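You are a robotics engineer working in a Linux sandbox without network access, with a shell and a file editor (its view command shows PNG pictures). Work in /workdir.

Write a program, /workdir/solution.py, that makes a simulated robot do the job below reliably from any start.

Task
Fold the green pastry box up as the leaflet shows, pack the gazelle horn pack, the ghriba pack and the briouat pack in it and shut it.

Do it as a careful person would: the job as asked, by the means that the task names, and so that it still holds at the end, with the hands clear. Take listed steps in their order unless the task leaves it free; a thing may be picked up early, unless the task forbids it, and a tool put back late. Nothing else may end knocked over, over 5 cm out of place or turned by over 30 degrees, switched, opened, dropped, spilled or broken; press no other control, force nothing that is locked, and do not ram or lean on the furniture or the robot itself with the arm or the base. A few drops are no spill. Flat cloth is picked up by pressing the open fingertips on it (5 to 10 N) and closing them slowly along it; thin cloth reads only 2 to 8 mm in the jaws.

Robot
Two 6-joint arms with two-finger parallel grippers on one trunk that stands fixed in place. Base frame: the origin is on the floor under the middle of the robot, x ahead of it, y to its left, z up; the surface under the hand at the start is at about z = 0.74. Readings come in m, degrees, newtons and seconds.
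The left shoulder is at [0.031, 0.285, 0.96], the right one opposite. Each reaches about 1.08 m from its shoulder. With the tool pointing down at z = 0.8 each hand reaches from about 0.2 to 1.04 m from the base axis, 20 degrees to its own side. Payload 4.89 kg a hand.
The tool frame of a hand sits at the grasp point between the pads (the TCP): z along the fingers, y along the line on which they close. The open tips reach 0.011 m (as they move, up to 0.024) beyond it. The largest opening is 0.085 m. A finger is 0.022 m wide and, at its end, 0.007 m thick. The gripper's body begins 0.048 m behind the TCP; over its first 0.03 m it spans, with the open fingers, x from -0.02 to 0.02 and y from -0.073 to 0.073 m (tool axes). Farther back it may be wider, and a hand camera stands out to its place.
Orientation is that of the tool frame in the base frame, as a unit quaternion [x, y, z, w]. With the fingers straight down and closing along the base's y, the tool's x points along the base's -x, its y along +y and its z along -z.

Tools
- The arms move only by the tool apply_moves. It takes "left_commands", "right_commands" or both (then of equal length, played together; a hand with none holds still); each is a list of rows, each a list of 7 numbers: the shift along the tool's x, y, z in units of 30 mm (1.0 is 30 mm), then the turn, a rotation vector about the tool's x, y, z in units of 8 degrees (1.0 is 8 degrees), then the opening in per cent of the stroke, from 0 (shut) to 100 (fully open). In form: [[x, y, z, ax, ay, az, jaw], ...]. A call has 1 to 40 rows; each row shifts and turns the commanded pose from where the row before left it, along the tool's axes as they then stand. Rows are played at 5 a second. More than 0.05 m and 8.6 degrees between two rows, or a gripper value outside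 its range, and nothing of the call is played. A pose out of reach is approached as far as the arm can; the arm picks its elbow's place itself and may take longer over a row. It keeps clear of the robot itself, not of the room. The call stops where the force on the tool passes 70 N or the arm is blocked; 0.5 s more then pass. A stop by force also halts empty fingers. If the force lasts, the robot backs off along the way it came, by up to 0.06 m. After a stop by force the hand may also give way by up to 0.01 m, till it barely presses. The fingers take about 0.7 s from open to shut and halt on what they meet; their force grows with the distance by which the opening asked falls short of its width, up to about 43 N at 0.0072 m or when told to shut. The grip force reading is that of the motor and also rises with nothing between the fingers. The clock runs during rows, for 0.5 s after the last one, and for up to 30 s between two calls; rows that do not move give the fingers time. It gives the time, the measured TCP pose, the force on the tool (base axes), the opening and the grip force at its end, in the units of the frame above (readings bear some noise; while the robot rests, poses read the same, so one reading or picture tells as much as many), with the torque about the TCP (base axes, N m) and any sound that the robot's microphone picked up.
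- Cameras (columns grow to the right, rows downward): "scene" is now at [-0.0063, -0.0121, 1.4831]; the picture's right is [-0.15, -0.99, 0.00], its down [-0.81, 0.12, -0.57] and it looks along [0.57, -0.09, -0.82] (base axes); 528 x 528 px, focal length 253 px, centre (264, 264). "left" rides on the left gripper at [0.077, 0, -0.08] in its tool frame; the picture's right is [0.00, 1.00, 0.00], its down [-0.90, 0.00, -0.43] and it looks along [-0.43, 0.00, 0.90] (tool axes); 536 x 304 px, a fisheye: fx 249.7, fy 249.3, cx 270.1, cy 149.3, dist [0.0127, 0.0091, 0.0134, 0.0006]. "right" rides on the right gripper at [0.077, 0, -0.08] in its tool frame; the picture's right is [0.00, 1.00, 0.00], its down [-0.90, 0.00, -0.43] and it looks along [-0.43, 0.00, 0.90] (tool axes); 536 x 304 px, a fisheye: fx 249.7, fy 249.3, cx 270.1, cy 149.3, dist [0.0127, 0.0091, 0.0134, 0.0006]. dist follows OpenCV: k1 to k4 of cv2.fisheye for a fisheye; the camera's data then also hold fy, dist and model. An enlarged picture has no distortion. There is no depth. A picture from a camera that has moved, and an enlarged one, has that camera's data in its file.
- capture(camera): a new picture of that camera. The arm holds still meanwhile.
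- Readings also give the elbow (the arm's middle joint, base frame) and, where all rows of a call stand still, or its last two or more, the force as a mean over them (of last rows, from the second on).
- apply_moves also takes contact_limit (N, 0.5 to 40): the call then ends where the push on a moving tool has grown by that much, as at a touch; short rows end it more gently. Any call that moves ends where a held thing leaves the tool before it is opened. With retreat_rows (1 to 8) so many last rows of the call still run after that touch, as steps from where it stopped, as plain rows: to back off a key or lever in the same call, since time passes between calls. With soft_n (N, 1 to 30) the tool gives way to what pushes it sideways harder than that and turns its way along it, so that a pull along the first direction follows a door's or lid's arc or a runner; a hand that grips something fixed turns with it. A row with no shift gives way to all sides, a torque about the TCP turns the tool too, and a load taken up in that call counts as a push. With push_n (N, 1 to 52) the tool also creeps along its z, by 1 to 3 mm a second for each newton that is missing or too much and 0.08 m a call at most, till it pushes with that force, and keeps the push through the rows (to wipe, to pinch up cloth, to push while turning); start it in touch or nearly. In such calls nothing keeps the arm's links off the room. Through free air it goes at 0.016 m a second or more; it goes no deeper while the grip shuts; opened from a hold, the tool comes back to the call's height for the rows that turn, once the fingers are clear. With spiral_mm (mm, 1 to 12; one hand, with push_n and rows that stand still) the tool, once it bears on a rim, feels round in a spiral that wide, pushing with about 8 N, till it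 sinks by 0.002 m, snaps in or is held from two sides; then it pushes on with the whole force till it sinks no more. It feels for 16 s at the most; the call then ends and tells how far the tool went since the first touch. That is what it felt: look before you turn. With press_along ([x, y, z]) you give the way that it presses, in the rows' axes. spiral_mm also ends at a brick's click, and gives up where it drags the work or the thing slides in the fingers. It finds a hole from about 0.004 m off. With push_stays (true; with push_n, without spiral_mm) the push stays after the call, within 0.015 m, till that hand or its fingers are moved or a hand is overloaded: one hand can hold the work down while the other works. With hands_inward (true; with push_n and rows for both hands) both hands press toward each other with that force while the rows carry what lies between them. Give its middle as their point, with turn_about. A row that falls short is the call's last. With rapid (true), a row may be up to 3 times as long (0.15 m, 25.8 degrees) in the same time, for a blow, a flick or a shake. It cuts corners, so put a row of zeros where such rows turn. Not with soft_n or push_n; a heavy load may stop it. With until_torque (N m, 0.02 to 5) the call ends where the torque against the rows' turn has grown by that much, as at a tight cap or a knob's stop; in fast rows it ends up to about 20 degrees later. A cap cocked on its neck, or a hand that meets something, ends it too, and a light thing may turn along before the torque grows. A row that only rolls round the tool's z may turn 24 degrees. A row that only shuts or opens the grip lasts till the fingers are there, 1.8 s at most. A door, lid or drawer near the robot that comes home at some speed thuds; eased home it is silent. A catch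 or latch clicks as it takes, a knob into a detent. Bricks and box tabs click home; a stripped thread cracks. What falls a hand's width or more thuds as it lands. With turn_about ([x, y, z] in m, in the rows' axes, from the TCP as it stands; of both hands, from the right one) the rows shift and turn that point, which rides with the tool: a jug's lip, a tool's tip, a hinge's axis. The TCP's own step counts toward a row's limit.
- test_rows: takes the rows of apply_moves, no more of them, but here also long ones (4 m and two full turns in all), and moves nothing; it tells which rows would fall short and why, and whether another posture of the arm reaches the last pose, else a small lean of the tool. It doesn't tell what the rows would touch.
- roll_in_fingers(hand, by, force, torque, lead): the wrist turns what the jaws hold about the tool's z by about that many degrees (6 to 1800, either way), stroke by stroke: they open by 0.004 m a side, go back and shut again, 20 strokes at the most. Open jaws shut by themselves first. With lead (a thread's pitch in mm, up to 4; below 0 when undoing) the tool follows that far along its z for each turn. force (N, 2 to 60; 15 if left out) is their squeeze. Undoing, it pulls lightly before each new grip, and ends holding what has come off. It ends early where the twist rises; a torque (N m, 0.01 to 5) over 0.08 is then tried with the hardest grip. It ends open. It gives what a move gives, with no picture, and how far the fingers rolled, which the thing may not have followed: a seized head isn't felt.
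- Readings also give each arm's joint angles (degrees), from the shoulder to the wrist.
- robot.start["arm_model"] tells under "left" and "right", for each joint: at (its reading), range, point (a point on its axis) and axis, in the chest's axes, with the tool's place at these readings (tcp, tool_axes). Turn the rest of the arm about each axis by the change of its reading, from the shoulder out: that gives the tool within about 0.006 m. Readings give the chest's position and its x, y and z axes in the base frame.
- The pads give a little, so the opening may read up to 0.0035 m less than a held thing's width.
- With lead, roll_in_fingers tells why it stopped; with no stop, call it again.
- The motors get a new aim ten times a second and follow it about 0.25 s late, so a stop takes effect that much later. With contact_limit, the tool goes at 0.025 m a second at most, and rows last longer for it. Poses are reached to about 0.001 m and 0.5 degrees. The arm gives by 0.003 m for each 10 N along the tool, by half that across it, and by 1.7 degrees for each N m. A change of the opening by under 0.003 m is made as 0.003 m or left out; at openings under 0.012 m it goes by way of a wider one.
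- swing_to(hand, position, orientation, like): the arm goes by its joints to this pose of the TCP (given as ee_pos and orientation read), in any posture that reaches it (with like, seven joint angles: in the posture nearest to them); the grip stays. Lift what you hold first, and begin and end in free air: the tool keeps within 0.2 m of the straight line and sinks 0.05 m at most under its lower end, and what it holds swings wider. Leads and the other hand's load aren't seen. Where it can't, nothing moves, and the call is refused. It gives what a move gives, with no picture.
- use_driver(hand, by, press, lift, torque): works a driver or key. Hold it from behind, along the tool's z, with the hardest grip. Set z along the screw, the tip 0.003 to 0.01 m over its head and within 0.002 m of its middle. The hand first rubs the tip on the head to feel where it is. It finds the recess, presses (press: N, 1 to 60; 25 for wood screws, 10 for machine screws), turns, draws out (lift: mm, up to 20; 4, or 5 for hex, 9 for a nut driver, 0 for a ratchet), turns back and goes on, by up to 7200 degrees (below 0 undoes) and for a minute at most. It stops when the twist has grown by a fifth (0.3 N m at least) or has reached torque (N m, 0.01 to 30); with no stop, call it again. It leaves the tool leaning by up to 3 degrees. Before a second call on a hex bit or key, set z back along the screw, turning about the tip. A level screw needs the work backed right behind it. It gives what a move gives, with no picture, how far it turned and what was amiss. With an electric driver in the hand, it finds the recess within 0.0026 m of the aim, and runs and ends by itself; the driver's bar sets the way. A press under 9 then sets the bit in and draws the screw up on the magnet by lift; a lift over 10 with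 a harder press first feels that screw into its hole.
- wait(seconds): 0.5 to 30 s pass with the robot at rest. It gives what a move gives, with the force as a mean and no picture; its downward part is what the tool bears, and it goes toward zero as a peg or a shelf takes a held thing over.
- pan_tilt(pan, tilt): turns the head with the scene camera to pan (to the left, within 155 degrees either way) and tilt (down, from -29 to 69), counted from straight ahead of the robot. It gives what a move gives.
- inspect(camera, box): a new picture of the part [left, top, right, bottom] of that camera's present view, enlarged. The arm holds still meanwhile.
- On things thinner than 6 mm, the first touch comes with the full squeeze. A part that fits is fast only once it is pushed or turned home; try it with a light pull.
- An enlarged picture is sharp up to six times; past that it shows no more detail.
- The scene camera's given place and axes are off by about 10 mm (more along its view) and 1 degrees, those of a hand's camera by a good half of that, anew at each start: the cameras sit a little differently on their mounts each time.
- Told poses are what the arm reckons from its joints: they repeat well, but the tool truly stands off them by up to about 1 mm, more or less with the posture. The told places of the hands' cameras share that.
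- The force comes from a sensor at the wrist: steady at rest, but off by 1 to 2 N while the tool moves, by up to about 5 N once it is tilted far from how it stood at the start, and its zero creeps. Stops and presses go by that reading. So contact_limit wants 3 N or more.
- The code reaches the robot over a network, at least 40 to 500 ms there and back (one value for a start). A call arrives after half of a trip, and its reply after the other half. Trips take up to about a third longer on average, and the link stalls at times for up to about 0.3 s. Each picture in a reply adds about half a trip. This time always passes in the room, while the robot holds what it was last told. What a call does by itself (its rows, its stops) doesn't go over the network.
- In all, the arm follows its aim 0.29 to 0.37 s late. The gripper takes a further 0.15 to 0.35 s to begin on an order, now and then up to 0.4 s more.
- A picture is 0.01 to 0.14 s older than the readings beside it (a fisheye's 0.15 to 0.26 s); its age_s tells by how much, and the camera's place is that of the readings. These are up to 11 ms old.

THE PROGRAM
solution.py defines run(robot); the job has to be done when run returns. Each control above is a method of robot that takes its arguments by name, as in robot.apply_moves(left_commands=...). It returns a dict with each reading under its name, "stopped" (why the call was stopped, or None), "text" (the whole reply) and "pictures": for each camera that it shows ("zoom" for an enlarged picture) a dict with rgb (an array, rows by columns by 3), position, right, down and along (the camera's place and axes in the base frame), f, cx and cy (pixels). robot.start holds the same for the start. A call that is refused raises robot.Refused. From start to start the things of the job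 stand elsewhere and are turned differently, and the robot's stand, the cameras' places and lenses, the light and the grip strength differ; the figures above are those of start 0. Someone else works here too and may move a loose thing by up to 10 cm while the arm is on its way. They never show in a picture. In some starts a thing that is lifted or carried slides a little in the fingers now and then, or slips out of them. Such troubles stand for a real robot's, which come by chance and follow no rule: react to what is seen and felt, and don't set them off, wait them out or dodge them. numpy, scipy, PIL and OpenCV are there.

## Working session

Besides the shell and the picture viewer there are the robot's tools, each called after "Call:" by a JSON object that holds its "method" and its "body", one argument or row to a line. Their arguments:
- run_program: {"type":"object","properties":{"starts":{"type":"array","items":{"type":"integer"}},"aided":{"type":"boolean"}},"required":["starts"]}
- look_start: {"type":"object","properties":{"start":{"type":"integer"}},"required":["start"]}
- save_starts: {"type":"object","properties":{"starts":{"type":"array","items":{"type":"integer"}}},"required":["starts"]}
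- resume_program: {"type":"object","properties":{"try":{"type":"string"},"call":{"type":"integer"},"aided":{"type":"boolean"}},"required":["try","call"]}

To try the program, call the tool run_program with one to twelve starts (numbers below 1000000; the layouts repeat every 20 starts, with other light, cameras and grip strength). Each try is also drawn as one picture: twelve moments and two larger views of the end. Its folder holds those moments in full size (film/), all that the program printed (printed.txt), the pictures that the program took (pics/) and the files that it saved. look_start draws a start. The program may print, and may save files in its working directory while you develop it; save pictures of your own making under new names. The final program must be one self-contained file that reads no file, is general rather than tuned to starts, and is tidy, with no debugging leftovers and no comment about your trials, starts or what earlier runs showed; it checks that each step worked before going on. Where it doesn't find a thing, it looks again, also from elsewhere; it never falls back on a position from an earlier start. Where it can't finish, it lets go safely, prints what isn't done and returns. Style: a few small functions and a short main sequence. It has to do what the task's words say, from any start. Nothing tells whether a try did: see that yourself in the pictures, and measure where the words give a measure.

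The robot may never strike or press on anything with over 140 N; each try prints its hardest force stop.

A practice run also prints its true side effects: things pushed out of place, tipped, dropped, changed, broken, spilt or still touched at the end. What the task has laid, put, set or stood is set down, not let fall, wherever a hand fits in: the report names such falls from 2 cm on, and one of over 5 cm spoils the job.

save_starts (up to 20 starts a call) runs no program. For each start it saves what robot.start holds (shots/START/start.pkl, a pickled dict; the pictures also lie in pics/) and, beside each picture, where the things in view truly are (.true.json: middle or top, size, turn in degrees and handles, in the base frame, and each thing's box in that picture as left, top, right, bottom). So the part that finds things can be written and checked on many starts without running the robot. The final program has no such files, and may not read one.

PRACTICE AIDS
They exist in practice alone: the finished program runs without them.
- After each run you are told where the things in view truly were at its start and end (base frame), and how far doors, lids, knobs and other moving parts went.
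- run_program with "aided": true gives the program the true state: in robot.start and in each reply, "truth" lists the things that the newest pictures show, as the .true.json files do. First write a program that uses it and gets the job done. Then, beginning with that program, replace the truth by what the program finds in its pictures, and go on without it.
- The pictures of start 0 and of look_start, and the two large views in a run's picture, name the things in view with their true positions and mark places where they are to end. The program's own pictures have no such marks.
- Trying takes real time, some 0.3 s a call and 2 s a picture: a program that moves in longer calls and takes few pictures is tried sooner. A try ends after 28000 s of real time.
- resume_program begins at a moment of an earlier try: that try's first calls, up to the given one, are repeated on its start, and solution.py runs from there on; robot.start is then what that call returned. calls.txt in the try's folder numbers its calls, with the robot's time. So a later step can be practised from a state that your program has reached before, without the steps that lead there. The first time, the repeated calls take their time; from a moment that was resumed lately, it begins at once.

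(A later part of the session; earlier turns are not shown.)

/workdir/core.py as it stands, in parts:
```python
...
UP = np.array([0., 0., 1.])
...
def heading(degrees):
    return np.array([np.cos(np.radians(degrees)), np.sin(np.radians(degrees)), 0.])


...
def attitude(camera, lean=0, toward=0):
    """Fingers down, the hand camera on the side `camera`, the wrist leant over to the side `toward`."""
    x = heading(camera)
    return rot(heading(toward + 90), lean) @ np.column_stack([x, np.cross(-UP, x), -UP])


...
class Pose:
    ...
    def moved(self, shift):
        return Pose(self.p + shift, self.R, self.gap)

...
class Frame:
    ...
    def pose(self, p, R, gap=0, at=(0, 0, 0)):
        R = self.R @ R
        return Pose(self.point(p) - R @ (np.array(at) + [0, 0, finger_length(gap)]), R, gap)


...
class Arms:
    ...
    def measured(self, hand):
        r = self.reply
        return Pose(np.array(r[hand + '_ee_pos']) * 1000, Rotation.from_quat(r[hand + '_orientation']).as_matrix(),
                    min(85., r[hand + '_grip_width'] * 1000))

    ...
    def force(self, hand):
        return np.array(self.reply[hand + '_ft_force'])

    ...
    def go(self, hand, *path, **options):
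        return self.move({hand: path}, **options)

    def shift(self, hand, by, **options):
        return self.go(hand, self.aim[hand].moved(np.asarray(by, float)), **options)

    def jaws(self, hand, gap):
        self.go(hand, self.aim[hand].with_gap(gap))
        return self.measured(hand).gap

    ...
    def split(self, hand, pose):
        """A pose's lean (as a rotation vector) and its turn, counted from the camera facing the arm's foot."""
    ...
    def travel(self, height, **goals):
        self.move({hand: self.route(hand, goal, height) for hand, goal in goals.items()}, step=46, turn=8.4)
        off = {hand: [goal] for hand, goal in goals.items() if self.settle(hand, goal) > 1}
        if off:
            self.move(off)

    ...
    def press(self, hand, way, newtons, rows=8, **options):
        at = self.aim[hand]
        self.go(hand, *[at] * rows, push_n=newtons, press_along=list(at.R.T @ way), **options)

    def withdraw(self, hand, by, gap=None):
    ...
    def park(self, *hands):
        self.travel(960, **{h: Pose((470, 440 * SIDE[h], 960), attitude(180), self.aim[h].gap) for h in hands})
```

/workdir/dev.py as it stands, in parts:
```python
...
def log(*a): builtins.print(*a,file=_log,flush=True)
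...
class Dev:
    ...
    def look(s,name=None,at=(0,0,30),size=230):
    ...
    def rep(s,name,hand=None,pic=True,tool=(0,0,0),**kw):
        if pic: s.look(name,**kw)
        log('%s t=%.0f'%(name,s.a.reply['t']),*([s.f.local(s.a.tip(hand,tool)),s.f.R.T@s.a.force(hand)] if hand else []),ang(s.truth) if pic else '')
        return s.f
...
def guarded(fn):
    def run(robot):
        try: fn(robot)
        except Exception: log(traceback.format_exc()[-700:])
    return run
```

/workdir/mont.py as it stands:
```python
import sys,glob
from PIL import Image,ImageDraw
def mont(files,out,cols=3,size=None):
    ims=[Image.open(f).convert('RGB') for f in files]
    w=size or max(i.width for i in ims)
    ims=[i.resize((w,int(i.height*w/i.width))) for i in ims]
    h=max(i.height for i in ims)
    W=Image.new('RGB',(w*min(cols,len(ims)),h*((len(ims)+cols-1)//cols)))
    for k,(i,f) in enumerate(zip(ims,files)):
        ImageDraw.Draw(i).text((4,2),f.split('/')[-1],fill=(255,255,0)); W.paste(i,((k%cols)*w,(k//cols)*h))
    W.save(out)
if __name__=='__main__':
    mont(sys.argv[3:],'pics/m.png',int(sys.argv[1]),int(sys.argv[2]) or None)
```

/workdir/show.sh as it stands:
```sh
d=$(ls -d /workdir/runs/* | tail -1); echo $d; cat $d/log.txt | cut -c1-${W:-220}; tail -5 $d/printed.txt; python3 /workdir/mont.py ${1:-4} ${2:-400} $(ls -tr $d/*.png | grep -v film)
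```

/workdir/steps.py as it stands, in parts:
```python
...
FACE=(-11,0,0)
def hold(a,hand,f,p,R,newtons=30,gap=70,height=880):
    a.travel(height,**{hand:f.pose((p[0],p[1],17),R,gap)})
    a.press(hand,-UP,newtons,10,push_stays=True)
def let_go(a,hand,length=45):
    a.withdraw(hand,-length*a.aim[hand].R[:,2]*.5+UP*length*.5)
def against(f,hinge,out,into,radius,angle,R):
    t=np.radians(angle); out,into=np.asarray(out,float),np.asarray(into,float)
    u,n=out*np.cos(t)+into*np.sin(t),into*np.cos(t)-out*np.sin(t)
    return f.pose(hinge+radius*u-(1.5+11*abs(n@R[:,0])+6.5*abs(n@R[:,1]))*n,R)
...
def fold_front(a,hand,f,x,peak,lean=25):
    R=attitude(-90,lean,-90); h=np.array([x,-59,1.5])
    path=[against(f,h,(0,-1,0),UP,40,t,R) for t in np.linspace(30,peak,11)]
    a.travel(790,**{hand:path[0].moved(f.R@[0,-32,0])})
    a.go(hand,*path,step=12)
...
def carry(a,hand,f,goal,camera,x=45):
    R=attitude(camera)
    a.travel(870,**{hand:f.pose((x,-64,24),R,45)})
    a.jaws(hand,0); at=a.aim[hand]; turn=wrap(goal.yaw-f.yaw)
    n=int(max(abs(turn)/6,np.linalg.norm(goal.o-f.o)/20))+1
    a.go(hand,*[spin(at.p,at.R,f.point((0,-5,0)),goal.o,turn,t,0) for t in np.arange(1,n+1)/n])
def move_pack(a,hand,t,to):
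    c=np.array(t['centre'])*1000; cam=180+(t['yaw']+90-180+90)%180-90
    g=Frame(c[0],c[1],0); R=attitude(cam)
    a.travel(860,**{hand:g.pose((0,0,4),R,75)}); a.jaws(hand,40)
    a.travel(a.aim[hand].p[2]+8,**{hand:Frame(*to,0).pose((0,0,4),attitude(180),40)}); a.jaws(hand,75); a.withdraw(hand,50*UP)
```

```bash
cd /workdir; ./show.sh 4 330
```

```text
/workdir/runs/019_start18
h t=22 [ 0.8 26.  -1.3] [ 1.4 -9.7 44.6] 
h t=25 [ 3.  29.3 -2.2] [ 2.2 -6.3 49.1] !box(589,-71,741,-88,t0)
down t=32 [  30.2 -116.8   -0.3] [-2.2 -2.1  5.3] 
pre t=34 [  30.4 -111.8   -0.3] [-0.  -8.4  8.9] 
  H t=34 [ 3.  28.9 -2.4] [ 2.  -6.8 48.5] 
up t=36 [ 31.  -89.6  41.1] [-0.1  0.  -0.4] !box(589,-71,741,-88,t0)
rel t=38 [  30.7 -128.    41.3] [-0.6 -0.4 -0.1] !box(589,-71,741,-88,t0)
down t=42 [  30.9 -116.9   -0. ] [-0.2 -1.   6.2] 
pre t=45 [  30.5 -111.8   -0.3] [-1.  -9.4  6.6] 
  H t=45 [ 3.1 27.4 -2.9] [  2.7 -10.6  48. ] 
up t=46 [ 30.3 -89.1  42. ] [-0.  -0.9 -0.5] !box(590,-71,741,-88,t0)
rel t=48 [  31.4 -128.5   41.6] [-0.1  0.1  0.8] !box(590,-70,741,-88,t0)
down t=52 [  30.4 -116.6   -0.3] [ 0.6 -2.   5.7] 
pre t=55 [  29.8 -111.6   -0.2] [ -1.  -12.7   7.4] 
  H t=55 [ 4.1 27.5 -3.1] [ 2.9 -7.7 46.9] 
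up t=57 [ 29.8 -88.7  42.2] [ 0.3 -0.6  0. ] !box(591,-70,741,-87,t0) FW=2
rel t=59 [  29.2 -127.4   41.6] [-0.5 -0.3  0. ] !box(591,-70,741,-87,t0) FW=2
fold t=66 [ 34.3 -38.1  36.3] [ 0.6 -0.7 -0.2] !box(591,-70,741,-88,t0) FW=2
rest t=76 [ 38.2 -69.4  75.4] [ 0.7 -0.1 -0.6] !box(593,-67,742,-88,t0) FW=2
carried t=87 [43.4 20.9 22.3] [ 0.2 -0.   0.4] !box(593,-67,742,-88,t0) FW=2
0.0
hold t=98 [-0.2 92.2  7.7] [-0.9 -5.7 25. ] !box(593,-67,742,-88,t0) FW=2
lift t=100 [43.5 21.8 42.7] [-0.  -0.3  0. ] 
[-0.01, -0.01, -0.03]
lift t=102 [43.1 26.6 62.8] [ 0.1 -0.8  0.7] 
[0.01, -0.1, -0.02]
lift t=104 [43.3 36.  80.8] [-0.4 -0.2 -0.2] !box(593,-67,742,-88,t0) FW=2
[-0.08, -0.03, -0.03]
lift t=106 [ 42.9  54.6 105.2] [-0.3 -0.4  0.1] !box(593,-67,742,-88,t0) FW=2
[-0.03, -0.03, 0.0]
h in hands})
    ~~~~~~~~~~~^^^^^^^^^^^^^^^^^^^^^^^^^^^^^^^^^^^^^^^^^^^^^^^^^^^^^^^^^^^^^^^^^^^^^^^^^^^^^^^^^^^^^^^^^^^^
  File "/workdir/core.py", line 151, in travel
    self.move({hand: self.route(hand, goal, height) for hand, goal in goals.items()}, step=46, turn=8.4)
    ~~~~~~~~~^^^^^^^^^^^^^^^^^^^^^^^^^^^^^^^^^^^^^^^^^^^^^^^^^^^^^^^^^^^^^^^^^^^^^^^^^^^^^^^^^^^^^^^^^^^
  File "/workdir/core.py", line 112, in move
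    raise Trouble(self.reply['stopped'] or [l for l in self.reply['text'].split('\n') if 'out of reach' in l][0])
core.Trouble: left hand out of reach, approached as far as the arm can: row 2 (row 2: joint 3 at its end (1 is at the shoulder); short by 0.011 m and 0.0 degrees)
```

```bash
cd /workdir; sed -i 's/Pose((470, 440 \* SIDE\[h\], 960)/Pose((500, 430 * SIDE[h], 930)/; s/self.travel(960, \*\*{h/self.travel(930, **{h/' core.py; cat > solution.py <<'E'
import sys; sys.path.insert(0,'/workdir')
from steps import *
@guarded
def run(robot):
    a=Arms(robot); d=Dev(a); robot.pan_tilt(pan=-5,tilt=55); T={t['name']:t for t in robot.capture(camera='scene')['truth']}; f=d.look()
    move_pack(a,'left',T['ghriba pack'],(600,460))
    H,W='left','right'
    hold(a,H,f,(15,20),attitude(160,25,160),40); f=d.rep('h',H)
    out=heading(-90); R=attitude(-90)
    for N in (19,21,23):
        a.travel(780,right=f.pose(np.array([28,-112,6])+5*out,R,0,FACE))
        a.shift(W,-7.5*UP,step=8); d.rep('down',W,0,FACE)
        a.press(W,-f.R@out,N,12); d.rep('pre',W,0,FACE); d.rep('  H',H,0)
        at=a.aim[W]
        a.go(W,*[at.moved(53*(np.sin(t)*UP-(1-np.cos(t))*f.R@out)+2*UP) for t in np.radians(np.linspace(0,52,5)[1:])],step=45); d.rep('up',W,1,FACE)
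        ok=a.force(W)@f.R@out>5
        a.withdraw(W,f.R@out*28); f=d.rep('rel',W)
        if ok: break
    else: return
    fold_front(a,W,f,35,130); d.rep('fold',W); a.withdraw(W,f.R@[0,-30,40]); let_go(a,H); a.park(H); f=d.rep('rest',W)
    carry(a,W,f,Frame(570,-50,0),180); f=d.rep('carried',W); log(a.measured(W).gap)
    hold(a,H,f,(0,92),attitude(90,30,90),25); f=d.rep('hold',H)
    at=a.aim[W]
    for t in (10,20,30,45):
        t=np.radians(t); a.go(W,at.moved(f.R@[0,118*(1-np.cos(t)),118*np.sin(t)]),step=10); d.rep('lift',W,pic=t>.5); log(a.reply['right_wrist_torque'])
    let_go(a,H); a.park(H)
    a.go(W,*[at.moved(f.R@[0,118*(1-np.cos(t)),118*np.sin(t)]) for t in np.radians([30,15,0])],step=10); d.rep('down',W)
    a.jaws(W,45); a.withdraw(W,50*UP); d.rep('free',W)
E
python3 - <<'E'
s=open('/workdir/dev.py').read()
s=s.replace("log(traceback.format_exc()[-700:])","log('\\n'.join([l.strip()[-60:] for l in traceback.format_exc().split('\\n') if l.startswith('  File') and 'core.py' not in l]+traceback.format_exc().split('\\n')[-2:]))")
open('/workdir/dev.py','w').write(s)
E
```

```text
(no output)
```

Call:
{"method": "run_program", "body": {
  "starts": [18],
  "aided": true
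}}

```text
start 18: the program ran to its end; ended at 108 s after 64 calls; force stops 0; side effects: none; picture: runs/020_start18/film.png
truly, at the start (base frame, m): green pastry box middle [0.596, -0.073, 0.741], turned -87.0 degrees; gazelle horn pack middle [0.672, -0.34, 0.749], turned -107.0 degrees; green pastry box inside top [0.599, -0.073, 0.743], turned -87.0 degrees; ghriba pack middle [0.608, 0.231, 0.749], turned -75.0 degrees; briouat pack middle [0.824, -0.28, 0.749], turned 44.0 degrees; green pastry box left inner wall middle [0.585, 0.111, 0.741], turned to 0.0 degrees (shut 90.0, open 0.0); green pastry box left wall top middle [0.587, 0.081, 0.741], turned to 0.0 degrees (shut 90.0, open 0.0); green pastry box left outer wall middle [0.588, 0.052, 0.741], turned to -0.0 degrees (shut 90.0, open 0.0); green pastry box left front ear middle [0.505, 0.043, 0.741], turned to -0.0 degrees (shut 90.0, open 0.0); green pastry box left back ear middle [0.673, 0.052, 0.741], turned to 0.0 degrees (shut 90.0, open 0.0); green pastry box right inner wall middle [0.606, -0.257, 0.741], turned to 0.0 degrees (shut 90.0, open 0.0); green pastry box right wall top middle [0.604, -0.228, 0.741], turned to 0.0 degrees (shut 90.0, open 0.0); green pastry box right back ear middle [0.686, -0.189, 0.741], turned to 0.0 degrees (shut 90.0, open 0.0); green pastry box right outer wall middle [0.603, -0.198, 0.741], turned to -0.0 degrees (shut 90.0, open 0.0); green pastry box right lid wing middle [0.772, -0.17, 0.741], turned to 0.0 degrees (shut 90.0, open 0.0); green pastry box left lid wing middle [0.76, 0.043, 0.741], turned to 0.0 degrees (shut 90.0, open 0.0)
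truly, at the end (base frame, m): green pastry box middle [0.57, -0.047, 0.742], turned 0.0 degrees; gazelle horn pack middle [0.672, -0.34, 0.749], turned -107.0 degrees; green pastry box inside top [0.57, -0.043, 0.743], turned 0.0 degrees; ghriba pack middle [0.6, 0.459, 0.749], turned -90.0 degrees; briouat pack middle [0.824, -0.28, 0.749], turned 44.0 degrees; green pastry box front wall middle [0.57, -0.115, 0.766], turned to 70.0 degrees (shut 90.0, open 0.0); green pastry box right front ear middle [0.691, -0.115, 0.765], turned to -0.1 degrees (shut 90.0, open 0.0); green pastry box right outer wall middle [0.695, -0.048, 0.742], turned to 0.1 degrees (shut 90.0, open 0.0); green pastry box right wall top middle [0.725, -0.048, 0.742], turned to -0.1 degrees (shut 90.0, open 0.0); green pastry box back wall middle [0.571, 0.037, 0.749], turned to 15.4 degrees (shut 90.0, open 0.0); green pastry box right inner wall middle [0.755, -0.048, 0.742], turned to -0.1 degrees (shut 90.0, open 0.0); green pastry box left front ear middle [0.45, -0.115, 0.765], turned to -0.0 degrees (shut 90.0, open 0.0); green pastry box right back ear middle [0.691, 0.036, 0.748], turned to 0.5 degrees (shut 90.0, open 0.0); green pastry box left outer wall middle [0.445, -0.047, 0.742], turned to 0.2 degrees (shut 90.0, open 0.0); green pastry box left wall top middle [0.416, -0.047, 0.742], turned to -0.1 degrees (shut 90.0, open 0.0); green pastry box left back ear middle [0.45, 0.036, 0.748], turned to 0.4 degrees (shut 90.0, open 0.0)
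truly, parts that move: green pastry box left inner wall turns from 90 (shut) to 0 (open) degrees: 0 at the start, 0 to 0 on the way, 0 at the end; green pastry box left wall top turns from 90 (shut) to 0 (open) degrees: 0 at the start, -0.1 to 0 on the way, -0.1 at the end; green pastry box left outer wall turns from 90 (shut) to 0 (open) degrees: -0 at the start, -0 to 0.8 on the way, 0.2 at the end; green pastry box left front ear turns from 90 (shut) to 0 (open) degrees: -0 at the start, -0 to -0 on the way, -0 at the end; green pastry box left back ear turns from 90 (shut) to 0 (open) degrees: 0 at the start, 0 to 0.4 on the way, 0.4 at the end; green pastry box right inner wall turns from 90 (shut) to 0 (open) degrees: 0 at the start, -0.1 to 0 on the way, -0.1 at the end; green pastry box right wall top turns from 90 (shut) to 0 (open) degrees: 0 at the start, -0.1 to 0 on the way, -0.1 at the end; green pastry box right back ear turns from 90 (shut) to 0 (open) degrees: 0 at the start, 0 to 0.6 on the way, 0.5 at the end
```

```bash
cd /workdir; ./show.sh 4 330
```

```text
/workdir/runs/020_start18
h t=23 [15.6 21.1  6.7] [ 0.  -6.3 40. ] !box(596,-73,741,-87,t0)
down t=30 [  28.9 -117.6   -0.3] [ 1.4 -0.8  5. ] 
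pre t=33 [  28.2 -111.    -0.3] [  1.7 -17.9   8.9] 
  H t=33 [15.5 21.8  6.6] [-0.6 -4.6 38.6] 
up t=35 [ 27.7 -88.5  42.7] [-0.8  0.1  0. ] !box(599,-73,741,-86,t0)
rel t=37 [  27.2 -127.4   42.1] [0.4 0.6 0.5] !box(599,-73,741,-86,t0)
down t=41 [  27.8 -116.6   -0.2] [-0.3 -1.5  4.2] 
pre t=44 [  29.  -110.9   -0.2] [  0.7 -19.    9.1] 
  H t=44 [14.9 20.2  6.5] [-1.9 -2.7 39.3] 
up t=46 [ 28.6 -89.   43.4] [ 0.7 -7.5  2.8] !box(601,-73,741,-86,t0) FW=56
rel t=47 [  28.4 -125.3   42. ] [-0.  -0.5  0.5] !box(601,-73,741,-86,t0) FW=25
fold t=54 [ 35.6 -40.5  37.6] [-0.3 -9.2  0.5] !box(600,-71,741,-85,t0) FW=126
rest t=65 [ 34.8 -67.5  75.3] [ 0.7 -0.7 -0.2] !box(600,-71,742,-85,t0) FW=70
carried t=77 [ 44.8 -59.   22.5] [-0.9 -1.5  3.1] !box(571,-50,742,0,t0) FW=90
3.2
hold t=86 [ 2.1 92.2  7.7] [-5.8 -0.2 26.5] !box(570,-50,742,0,t0) FW=90
lift t=88 [ 45.4 -57.3  41.8] [ 2.  -0.8 -1.4] 
[-0.06, -0.19, -0.03]
lift t=89 [ 45.4 -52.7  61.3] [ 1.  -4.  -1.4] 
[-0.15, -0.13, 0.01]
lift t=91 [ 44.9 -52.3  80.3] [ 1.2 -4.2 -0.6] !box(571,-42,771,0,t28) BW=26 FW=63 L=2
[-0.28, -0.08, -0.03]
lift t=93 [ 44.6 -42.1 104.9] [ 1.3 -4.1 -0.3] !box(571,-33,783,0,t44) BW=43 FW=47 L=2
[-0.22, -0.05, -0.01]
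down t=104 [ 45.4 -58.9  22.8] [-0.6  0.1  2.1] !box(570,-49,742,0,t0) BW=16 FW=90
free t=108 [ 45.3 -61.1  73.5] [-0.3  0.1 -0.2] !box(570,-47,742,0,t0) BW=15 FW=70
```

```bash
cd /workdir
cat > solution.py <<'E'
import sys; sys.path.insert(0,'/workdir')
from steps import *
@guarded
def run(robot):
    a=Arms(robot); d=Dev(a); f=d.look()
    H,W='right','left'
    hold(a,H,f,(-150,0),attitude(180,25,180),20,60); f=d.rep('h',H)
    h=np.array([20,59,1.5])
    P=lambda t,r=185: against(f,h,(0,1,0),UP,r,t,attitude(90,np.interp(t,[70,120],[50,25]),90))
    a.travel(830,left=P(12).moved(f.R@[0,45,0]))
    t0=12
    for t1 in (12,50,90,130,150,158,164):
        a.go(W,*[P(t) for t in np.linspace(t0,t1,int((t1-t0)/6)+2)],step=25); t0=t1; d.rep('s%d'%t1,W,size=300)
    a.go(W,*[P(t) for t in np.linspace(164,70,10)],step=35); a.withdraw(W,f.R@[0,40,30]); let_go(a,H); a.park(H,W); f=d.rep('rest',W,size=300)
    carry(a,'right',f,Frame(560,0,-90),-90,x=45); f=d.rep('carried','right',size=300)
    a.jaws('right',45); a.withdraw('right',50*UP); f=d.rep('free',size=300)
    H,W='left','right'
    hold(a,H,f,(-30,15),attitude(180,25,180),20,40); f=d.rep('h',H,size=300)
    fold_front(a,W,f,50,156); d.rep('fold',W); a.withdraw(W,f.R@[0,-50,40]); f=d.rep('rest',W)
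E
```

```text
(no output)
```

Call:
{"method": "resume_program", "body": {
  "try": "020_start18",
  "call": 64,
  "aided": true
}}

```text
start 18: the program ran to its end; ended at 174 s after 38 calls; force stops 1, the hardest at 79 N; side effects: feast box left dust is still touched; picture: runs/021_start18/film.png
truly, at the start (base frame, m): green pastry box middle [0.596, -0.073, 0.741], turned -87.0 degrees; gazelle horn pack middle [0.672, -0.34, 0.749], turned -107.0 degrees; green pastry box inside top [0.599, -0.073, 0.743], turned -87.0 degrees; ghriba pack middle [0.608, 0.231, 0.749], turned -75.0 degrees; briouat pack middle [0.824, -0.28, 0.749], turned 44.0 degrees; green pastry box left inner wall middle [0.585, 0.111, 0.741], turned to 0.0 degrees (shut 90.0, open 0.0); green pastry box left wall top middle [0.587, 0.081, 0.741], turned to 0.0 degrees (shut 90.0, open 0.0); green pastry box left outer wall middle [0.588, 0.052, 0.741], turned to -0.0 degrees (shut 90.0, open 0.0); green pastry box left front ear middle [0.505, 0.043, 0.741], turned to -0.0 degrees (shut 90.0, open 0.0); green pastry box left back ear middle [0.673, 0.052, 0.741], turned to 0.0 degrees (shut 90.0, open 0.0); green pastry box right inner wall middle [0.606, -0.257, 0.741], turned to 0.0 degrees (shut 90.0, open 0.0); green pastry box right wall top middle [0.604, -0.228, 0.741], turned to 0.0 degrees (shut 90.0, open 0.0); green pastry box right back ear middle [0.686, -0.189, 0.741], turned to 0.0 degrees (shut 90.0, open 0.0); green pastry box right outer wall middle [0.603, -0.198, 0.741], turned to -0.0 degrees (shut 90.0, open 0.0); green pastry box right lid wing middle [0.772, -0.17, 0.741], turned to 0.0 degrees (shut 90.0, open 0.0); green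 pastry box left lid wing middle [0.76, 0.043, 0.741], turned to 0.0 degrees (shut 90.0, open 0.0)
truly, at the end (base frame, m): green pastry box middle [0.594, -0.101, 0.744], turned 1.0 degrees; gazelle horn pack middle [0.672, -0.34, 0.749], turned -107.0 degrees; green pastry box inside top [0.594, -0.097, 0.745], turned 1.0 degrees; ghriba pack middle [0.6, 0.459, 0.749], turned -90.0 degrees; briouat pack middle [0.824, -0.28, 0.749], turned 44.0 degrees; green pastry box left lid wing middle [0.489, -0.013, 0.853], turned to -2.1 degrees (shut 90.0, open 0.0); green pastry box left back ear middle [0.473, -0.034, 0.77], turned to -1.2 degrees (shut 90.0, open 0.0); green pastry box tuck flap middle [0.597, 0.001, 0.929], turned to 1.3 degrees (shut 90.0, open 0.0); green pastry box left outer wall middle [0.469, -0.103, 0.744], turned to -4.8 degrees (shut 90.0, open 0.0); green pastry box lid middle [0.595, -0.013, 0.85], turned to 9.6 degrees (shut 90.0, open 0.0); green pastry box left wall top middle [0.439, -0.103, 0.742], turned to -0.3 degrees (shut 90.0, open 0.0); green pastry box back wall middle [0.594, -0.033, 0.769], turned to 69.7 degrees (shut 90.0, open 0.0); green pastry box left front ear middle [0.474, -0.175, 0.767], turned to -0.0 degrees (shut 90.0, open 0.0); green pastry box left inner wall middle [0.41, -0.103, 0.74], turned to -0.5 degrees (shut 90.0, open 0.0); green pastry box front wall middle [0.595, -0.174, 0.766], turned to 57.4 degrees (shut 90.0, open 0.0); green pastry box right lid wing middle [0.701, -0.012, 0.849], turned to 0.3 degrees (shut 90.0, open 0.0)
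truly, parts that move: green pastry box left inner wall turns from 90 (shut) to 0 (open) degrees: 0 at the start, -0.5 to 0 on the way, -0.5 at the end; green pastry box left wall top turns from 90 (shut) to 0 (open) degrees: 0 at the start, -1.7 to 0 on the way, -0.3 at the end; green pastry box left outer wall turns from 90 (shut) to 0 (open) degrees: -0 at the start, -27.2 to 0.8 on the way, -4.8 at the end; green pastry box left front ear turns from 90 (shut) to 0 (open) degrees: -0 at the start, -0 to -0 on the way, -0 at the end; green pastry box left back ear turns from 90 (shut) to 0 (open) degrees: 0 at the start, -10.7 to 0.4 on the way, -1.2 at the end; green pastry box right inner wall turns from 90 (shut) to 0 (open) degrees: 0 at the start, -0.1 to 0.1 on the way, 0.1 at the end; green pastry box right wall top turns from 90 (shut) to 0 (open) degrees: 0 at the start, -0.1 to 0.3 on the way, 0.3 at the end; green pastry box right back ear turns from 90 (shut) to 0 (open) degrees: 0 at the start, -1 to 0.6 on the way, -1 at the end
```

```bash
cd /workdir; ./show.sh 5 300
```

```text
/workdir/runs/021_start18
h t=116 [-138.4    1.3   -2.2] [-4.2 -3.1 21.4] !box(559,-47,795,0,t21) BW=15 FW=70 LOW=-7
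s12 t=123 [ 20.  242.6  29.2] [-1.9 -0.1 -1.3] !box(559,-47,795,0,t20) BW=15 FW=70 LOW=-7
s50 t=127 [ 18.9 188.7 135. ] [-2.2  0.9 -1.8] !box(560,-48,791,0,t18) BW=33 L=7 LOW=-9 LWT=-2 TF=2
s90 t=130 [ 22.8  70.5 185.9] [-1.4  2.  -1.1] !box(557,-48,798,-1,t23) BW=85 L=8 LOW=-5 LWT=-2
s130 t=134 [ 41.1  16.1 148.2] [0.2 3.1 1.9] !box(537,-100,769,-23,t15) BW=105 L=3 LLW=-26 LOW=-15 LWT=-2
s150 t=137 [ 55.5 -31.4  95.3] [-0.1  1.   1.1] !box(540,-97,753,-21,t11) BW=130 FW=69 L=6 LLW=-12 LOW=-27 LWT=-2
s158 t=139 [ 57.6 -44.6  72.1] [-3.1  1.6  4.1] !box(541,-96,752,-20,t11) FW=69 L=14 LBE=-3 LLW=-12 LOW=-27 LWT=-2
s164 t=141 [ 60.1 -49.9  55.9] [-2.3  1.8  4.8] !box(541,-96,752,-20,t10) BW=142 FW=69 L=26 LBE=-11 LLW=-15 LOW=-26 LWT=-2
rest t=156 [-234.1  491.2  167.3] [-0.4  0.  -0.2] !box(543,-112,745,-21,t2) FW=69 L=10 LOW=-11 ROW=2
carried t=167 [-57.   30.6  21.3] [ 0.2  0.1 -0.1] !box(539,-97,747,-26,t2) BW=68 FW=57 L=9 LLW=-10 LOW=-10
free t=170 !box(540,-94,745,-27,t2) BW=68 FW=57 L=9 LLW=-10 LOW=-10
File "/workdir/dev.py", line 50, in run
File "solution.py", line 18, in run
File "/workdir/steps.py", line 4, in hold
core.Trouble: stopped in row 13 (left hand): the force on the tool passed its limit at 79 N (the readings are from after the stop) (hand on the other arm); the commanded pose is now the measured one
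```

View /workdir/pics/m.png

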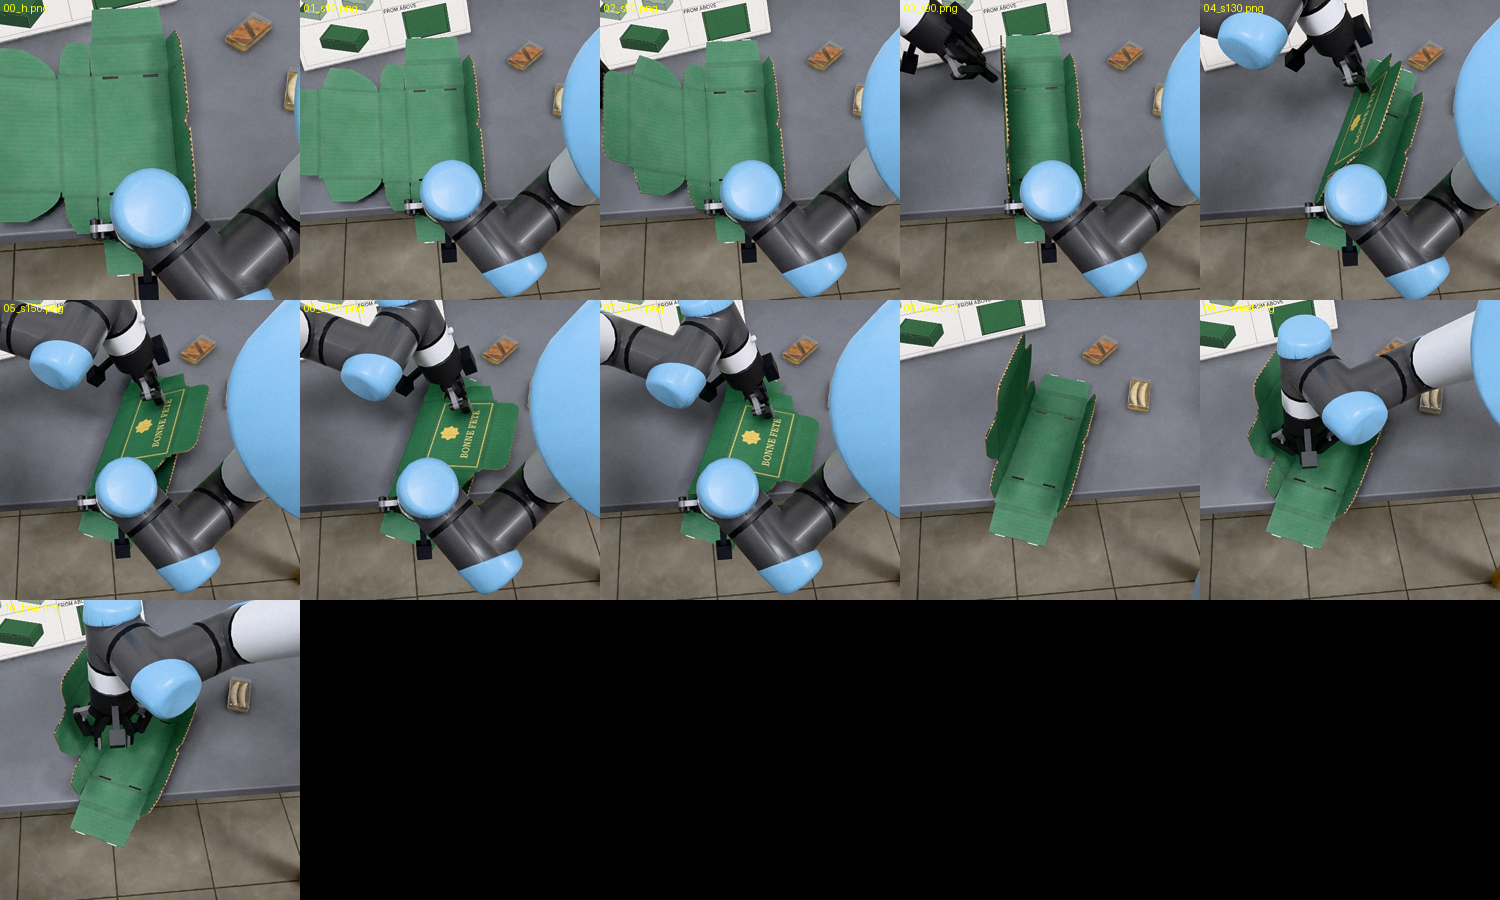

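```bash
cd /workdir
cat > solution.py <<'E'
import sys; sys.path.insert(0,'/workdir')
from steps import *
@guarded
def run(robot):
    a=Arms(robot); d=Dev(a); f=d.look()
    carry(a,'right',f,Frame(625,-50,0),180); a.jaws('right',45); a.withdraw('right',50*UP); f=d.rep('free',size=300)
    H,W='right','left'
    hold(a,H,f,(-152,-22),attitude(180,25,180),20,40); f=d.rep('h',H)
    h=np.array([0,59,1.5])
    P=lambda t,r: against(f,h,(0,1,0),UP,r,t,attitude(90,np.interp(t,[70,120],[52,25]),90))
    a.travel(830,left=P(12,185).moved(f.R@[0,45,0]))
    a.go(W,*[P(t,185) for t in np.linspace(12,90,12)],step=25); d.rep('s90',W,size=300)
    a.go(W,*[P(t,185) for t in np.linspace(90,35,7)],P(35,108),step=35); d.rep('back',W,size=300)
    t0=35
    for t1 in (90,130,150,157):
        a.go(W,*[P(t,108) for t in np.linspace(t0,t1,int((t1-t0)/8)+2)],step=25); t0=t1; d.rep('s%d'%t1,W,size=300)
    a.go(W,*[P(t,108) for t in np.linspace(t0,70,10)],step=35); a.withdraw(W,f.R@[0,60,30]); let_go(a,H); a.park(H,W); f=d.rep('rest',W,size=300)
    carry(a,'right',f,Frame(570,0,-90),-90,x=45); f=d.rep('carried','right',size=300)
    a.jaws('right',45); a.withdraw('right',50*UP); a.park('right'); f=d.rep('free',size=300)
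    H,W='left','right'
    hold(a,H,f,(-45,12),attitude(180,25,195),20,30); f=d.rep('h',H,size=300)
    fold_front(a,W,f,55,156); d.rep('fold',W); a.withdraw(W,f.R@[0,-50,40]); f=d.rep('rest',W)
E
```

```text
(no output)
```

Call:
{"method": "resume_program", "body": {
  "try": "020_start18",
  "call": 64,
  "aided": true
}}

```text
start 18: the program ran to its end; ended at 167 s after 36 calls; force stops 0; side effects: feast box front is still touched; picture: runs/022_start18/film.png
truly, at the start (base frame, m): green pastry box middle [0.596, -0.073, 0.741], turned -87.0 degrees; gazelle horn pack middle [0.672, -0.34, 0.749], turned -107.0 degrees; green pastry box inside top [0.599, -0.073, 0.743], turned -87.0 degrees; ghriba pack middle [0.608, 0.231, 0.749], turned -75.0 degrees; briouat pack middle [0.824, -0.28, 0.749], turned 44.0 degrees; green pastry box left inner wall middle [0.585, 0.111, 0.741], turned to 0.0 degrees (shut 90.0, open 0.0); green pastry box left wall top middle [0.587, 0.081, 0.741], turned to 0.0 degrees (shut 90.0, open 0.0); green pastry box left outer wall middle [0.588, 0.052, 0.741], turned to -0.0 degrees (shut 90.0, open 0.0); green pastry box left front ear middle [0.505, 0.043, 0.741], turned to -0.0 degrees (shut 90.0, open 0.0); green pastry box left back ear middle [0.673, 0.052, 0.741], turned to 0.0 degrees (shut 90.0, open 0.0); green pastry box right inner wall middle [0.606, -0.257, 0.741], turned to 0.0 degrees (shut 90.0, open 0.0); green pastry box right wall top middle [0.604, -0.228, 0.741], turned to 0.0 degrees (shut 90.0, open 0.0); green pastry box right back ear middle [0.686, -0.189, 0.741], turned to 0.0 degrees (shut 90.0, open 0.0); green pastry box right outer wall middle [0.603, -0.198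, 0.741], turned to -0.0 degrees (shut 90.0, open 0.0); green pastry box right lid wing middle [0.772, -0.17, 0.741], turned to 0.0 degrees (shut 90.0, open 0.0); green pastry box left lid wing middle [0.76, 0.043, 0.741], turned to 0.0 degrees (shut 90.0, open 0.0)
truly, at the end (base frame, m): green pastry box middle [0.627, -0.054, 0.741], turned -1.0 degrees; gazelle horn pack middle [0.672, -0.34, 0.749], turned -107.0 degrees; green pastry box inside top [0.627, -0.05, 0.743], turned -1.0 degrees; ghriba pack middle [0.6, 0.459, 0.749], turned -90.0 degrees; briouat pack middle [0.824, -0.28, 0.749], turned 44.0 degrees; green pastry box front wall middle [0.625, -0.128, 0.763], turned to 55.1 degrees (shut 90.0, open 0.0); green pastry box right front ear middle [0.746, -0.13, 0.762], turned to -0.1 degrees (shut 90.0, open 0.0); green pastry box right outer wall middle [0.752, -0.056, 0.742], turned to 0.1 degrees (shut 90.0, open 0.0); green pastry box back wall middle [0.628, 0.011, 0.767], turned to 76.6 degrees (shut 90.0, open 0.0); green pastry box right wall top middle [0.782, -0.057, 0.742], turned to 0.0 degrees (shut 90.0, open 0.0); green pastry box left front ear middle [0.505, -0.125, 0.762], turned to -0.0 degrees (shut 90.0, open 0.0); green pastry box lid middle [0.629, 0.021, 0.85], turned to 10.2 degrees (shut 90.0, open 0.0); green pastry box right back ear middle [0.749, 0.01, 0.766], turned to -2.3 degrees (shut 90.0, open 0.0); green pastry box left outer wall middle [0.502, -0.051, 0.742], turned to 0.5 degrees (shut 90.0, open 0.0); green pastry box right lid wing middle [0.735, 0.019, 0.852], turned to 0.1 degrees (shut 90.0, open 0.0); green pastry box right inner wall middle [0.811, -0.058, 0.742], turned to -0.1 degrees (shut 90.0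, open 0.0)
truly, parts that move: green pastry box left inner wall turns from 90 (shut) to 0 (open) degrees: 0 at the start, -0.1 to 1.6 on the way, 0.9 at the end; green pastry box left wall top turns from 90 (shut) to 0 (open) degrees: 0 at the start, -1 to 0.4 on the way, -0.9 at the end; green pastry box left outer wall turns from 90 (shut) to 0 (open) degrees: -0 at the start, -0.8 to 0.5 on the way, 0.5 at the end; green pastry box left front ear turns from 90 (shut) to 0 (open) degrees: -0 at the start, -0 to -0 on the way, -0 at the end; green pastry box left back ear turns from 90 (shut) to 0 (open) degrees: 0 at the start, -12.7 to 0.4 on the way, -2.3 at the end; green pastry box right inner wall turns from 90 (shut) to 0 (open) degrees: 0 at the start, -0.1 to 0 on the way, -0.1 at the end; green pastry box right wall top turns from 90 (shut) to 0 (open) degrees: 0 at the start, -0.1 to 0 on the way, 0 at the end; green pastry box right back ear turns from 90 (shut) to 0 (open) degrees: 0 at the start, -2.3 to 0.5 on the way, -2.3 at the end
```

```bash
cd /workdir; ./show.sh 5 280
```

```text
/workdir/runs/022_start18
free t=117 !box(627,-48,742,0,t0) BW=15 FW=70
h t=123 [-151.8  -22.7    6.8] [-3.4 -2.7 20. ] !box(627,-47,742,0,t0) BW=15 FW=70
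s90 t=133 [ -1.9  69.3 186.2] [-1.4  1.6 -1.8] !box(628,-48,745,0,t1) BW=83 FW=70 L=10 LIW=2
back t=136 [ -1.7 155.6  52.8] [-1.5  0.  -1.2] !box(628,-48,742,0,t0) BW=38
s90 t=139 [ -1.5  69.8 109.6] [-1.5  1.9 -1.5] !box(628,-48,745,0,t1) BW=87 L=5
s130 t=142 [-1.6 -4.1 87.4] [-0.6  1.6  0.3] !box(628,-48,742,0,t0) BW=127 FW=70 L=6
s150 t=144 [ -0.6 -29.7  57.7] [-1.4  4.9  3.8] !box(628,-49,742,0,t0) BW=139 FW=70 L=20 LBE=-5
s157 t=146 [ -0.9 -35.8  47.6] [-0.5  5.4  6.7] !box(628,-49,742,0,t0) BW=143 FW=64 L=27 LBE=-13
rest t=158 [-131.5  477.8  165.7] [-0.1 -0.2 -0.3] !box(628,-49,742,0,t0) FW=63 L=11 LBE=-2
File "/workdir/dev.py", line 50, in run
File "solution.py", line 18, in run
File "/workdir/steps.py", line 35, in carry
core.Trouble: stopped in row 3 (right hand): the held thing left the tool; the commanded pose is now the measured one
```

View /workdir/pics/m.png

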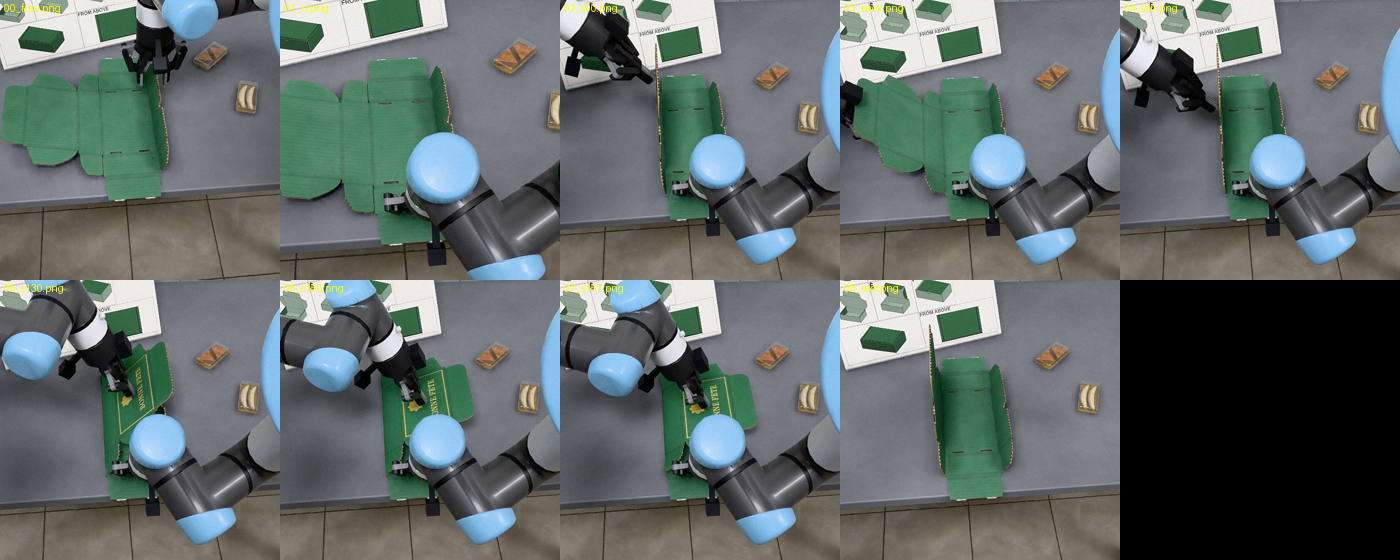

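```bash
cd /workdir; python3 -c "
from PIL import Image
import glob
fs=sorted(glob.glob('runs/022_start18/0[5-7]*.png'))
W=Image.new('RGB',(1200,400))
for i,f in enumerate(fs): W.paste(Image.open(f).crop((130,280,330,480)).resize((400,400),Image.LANCZOS),(i*400,0))
W.save('pics/m.png')"; ls runs/022_start18/film
```

```text
00_108s.png
01_108s.png
02_108s.png
03_116s.png
04_123s.png
05_133s.png
06_133s.png
07_142s.png
08_151s.png
09_162s.png
10_162s.png
11_167s.png
```

View /workdir/pics/m.png

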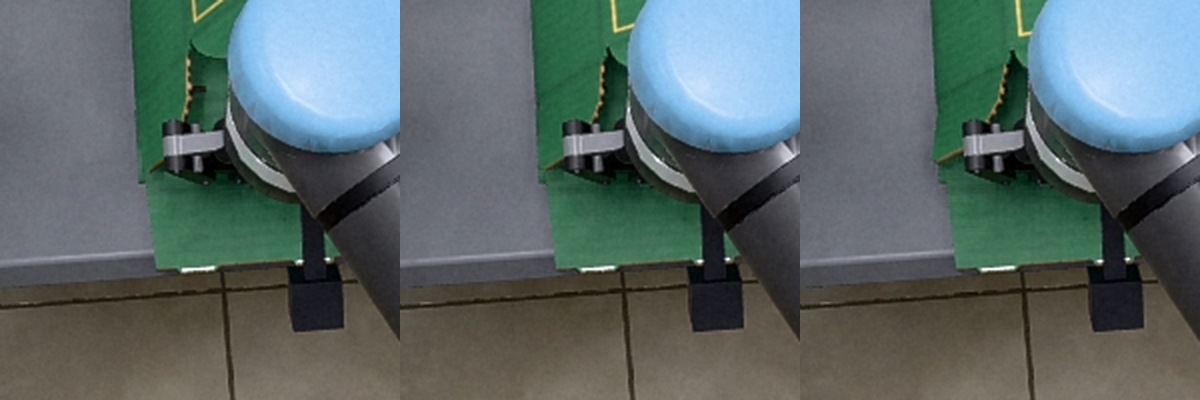

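View /workdir/runs/022_start18/film.png

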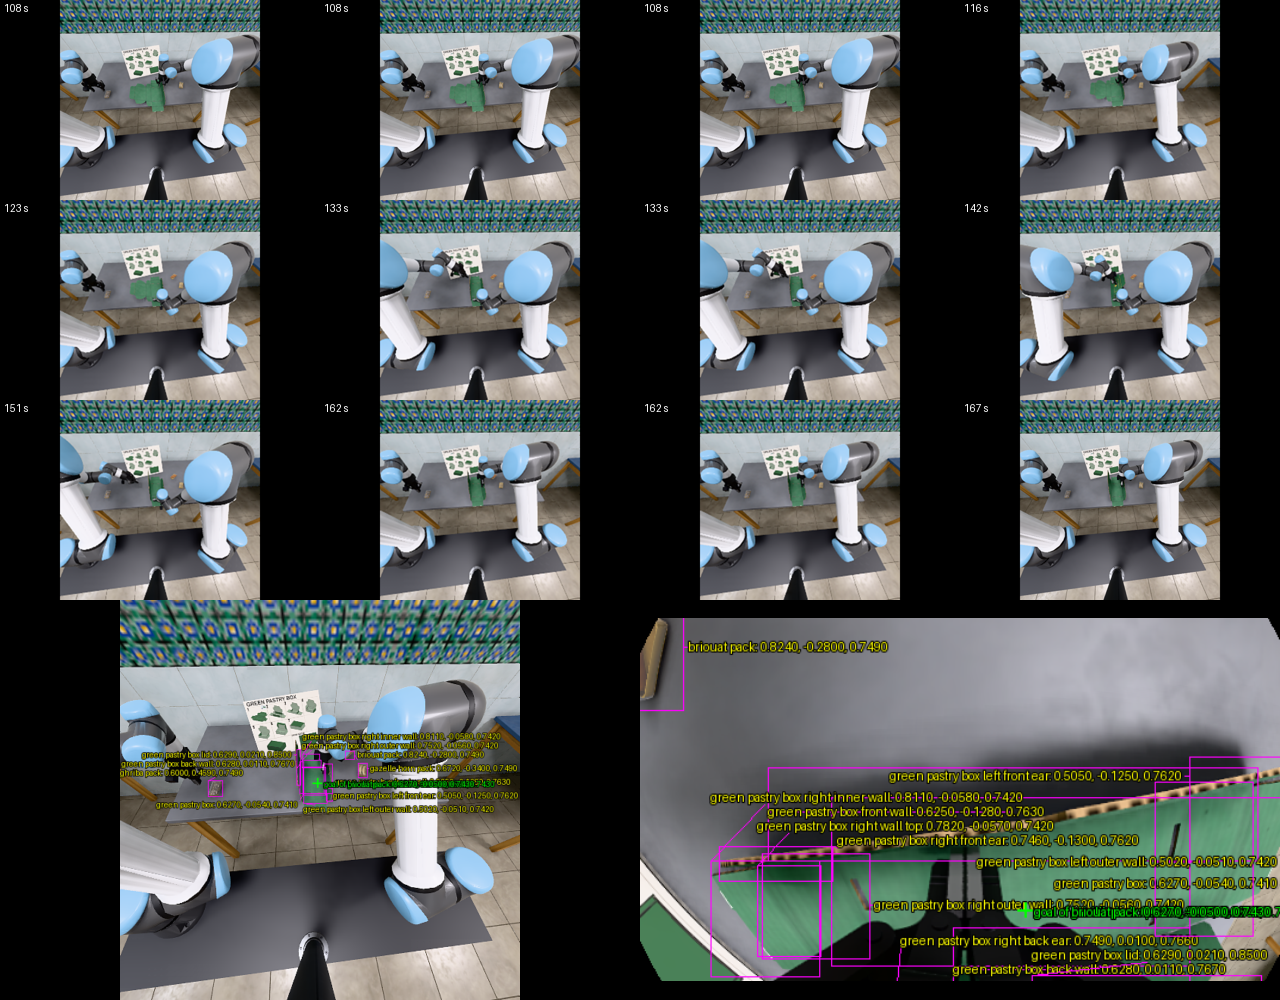

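```bash
cd /workdir; python3 - <<'E'
s=open('solution.py').read()
s=s.replace("Frame(625,-50,0),180)","Frame(628,-50,0),180)").replace("hold(a,H,f,(-152,-22),attitude(180,25,180),20,40)","hold(a,H,f,(-160,-28),attitude(180,32,180),28,26)")
s=s.replace("h=np.array([0,59,1.5])","h=np.array([-35,59,1.5])").replace("np.linspace(12,90,12)","np.linspace(12,80,11)").replace("np.linspace(90,35,7)],P(35,108)","np.linspace(80,28,7)],P(28,108)").replace("t0=35","t0=28")
s=s.replace("(90,130,150,157)","(130,150,156,160)").replace("Frame(570,0,-90),-90,x=45","Frame(570,0,-90),180,x=-45")
open('solution.py','w').write(s)
E
```

```text
(no output)
```

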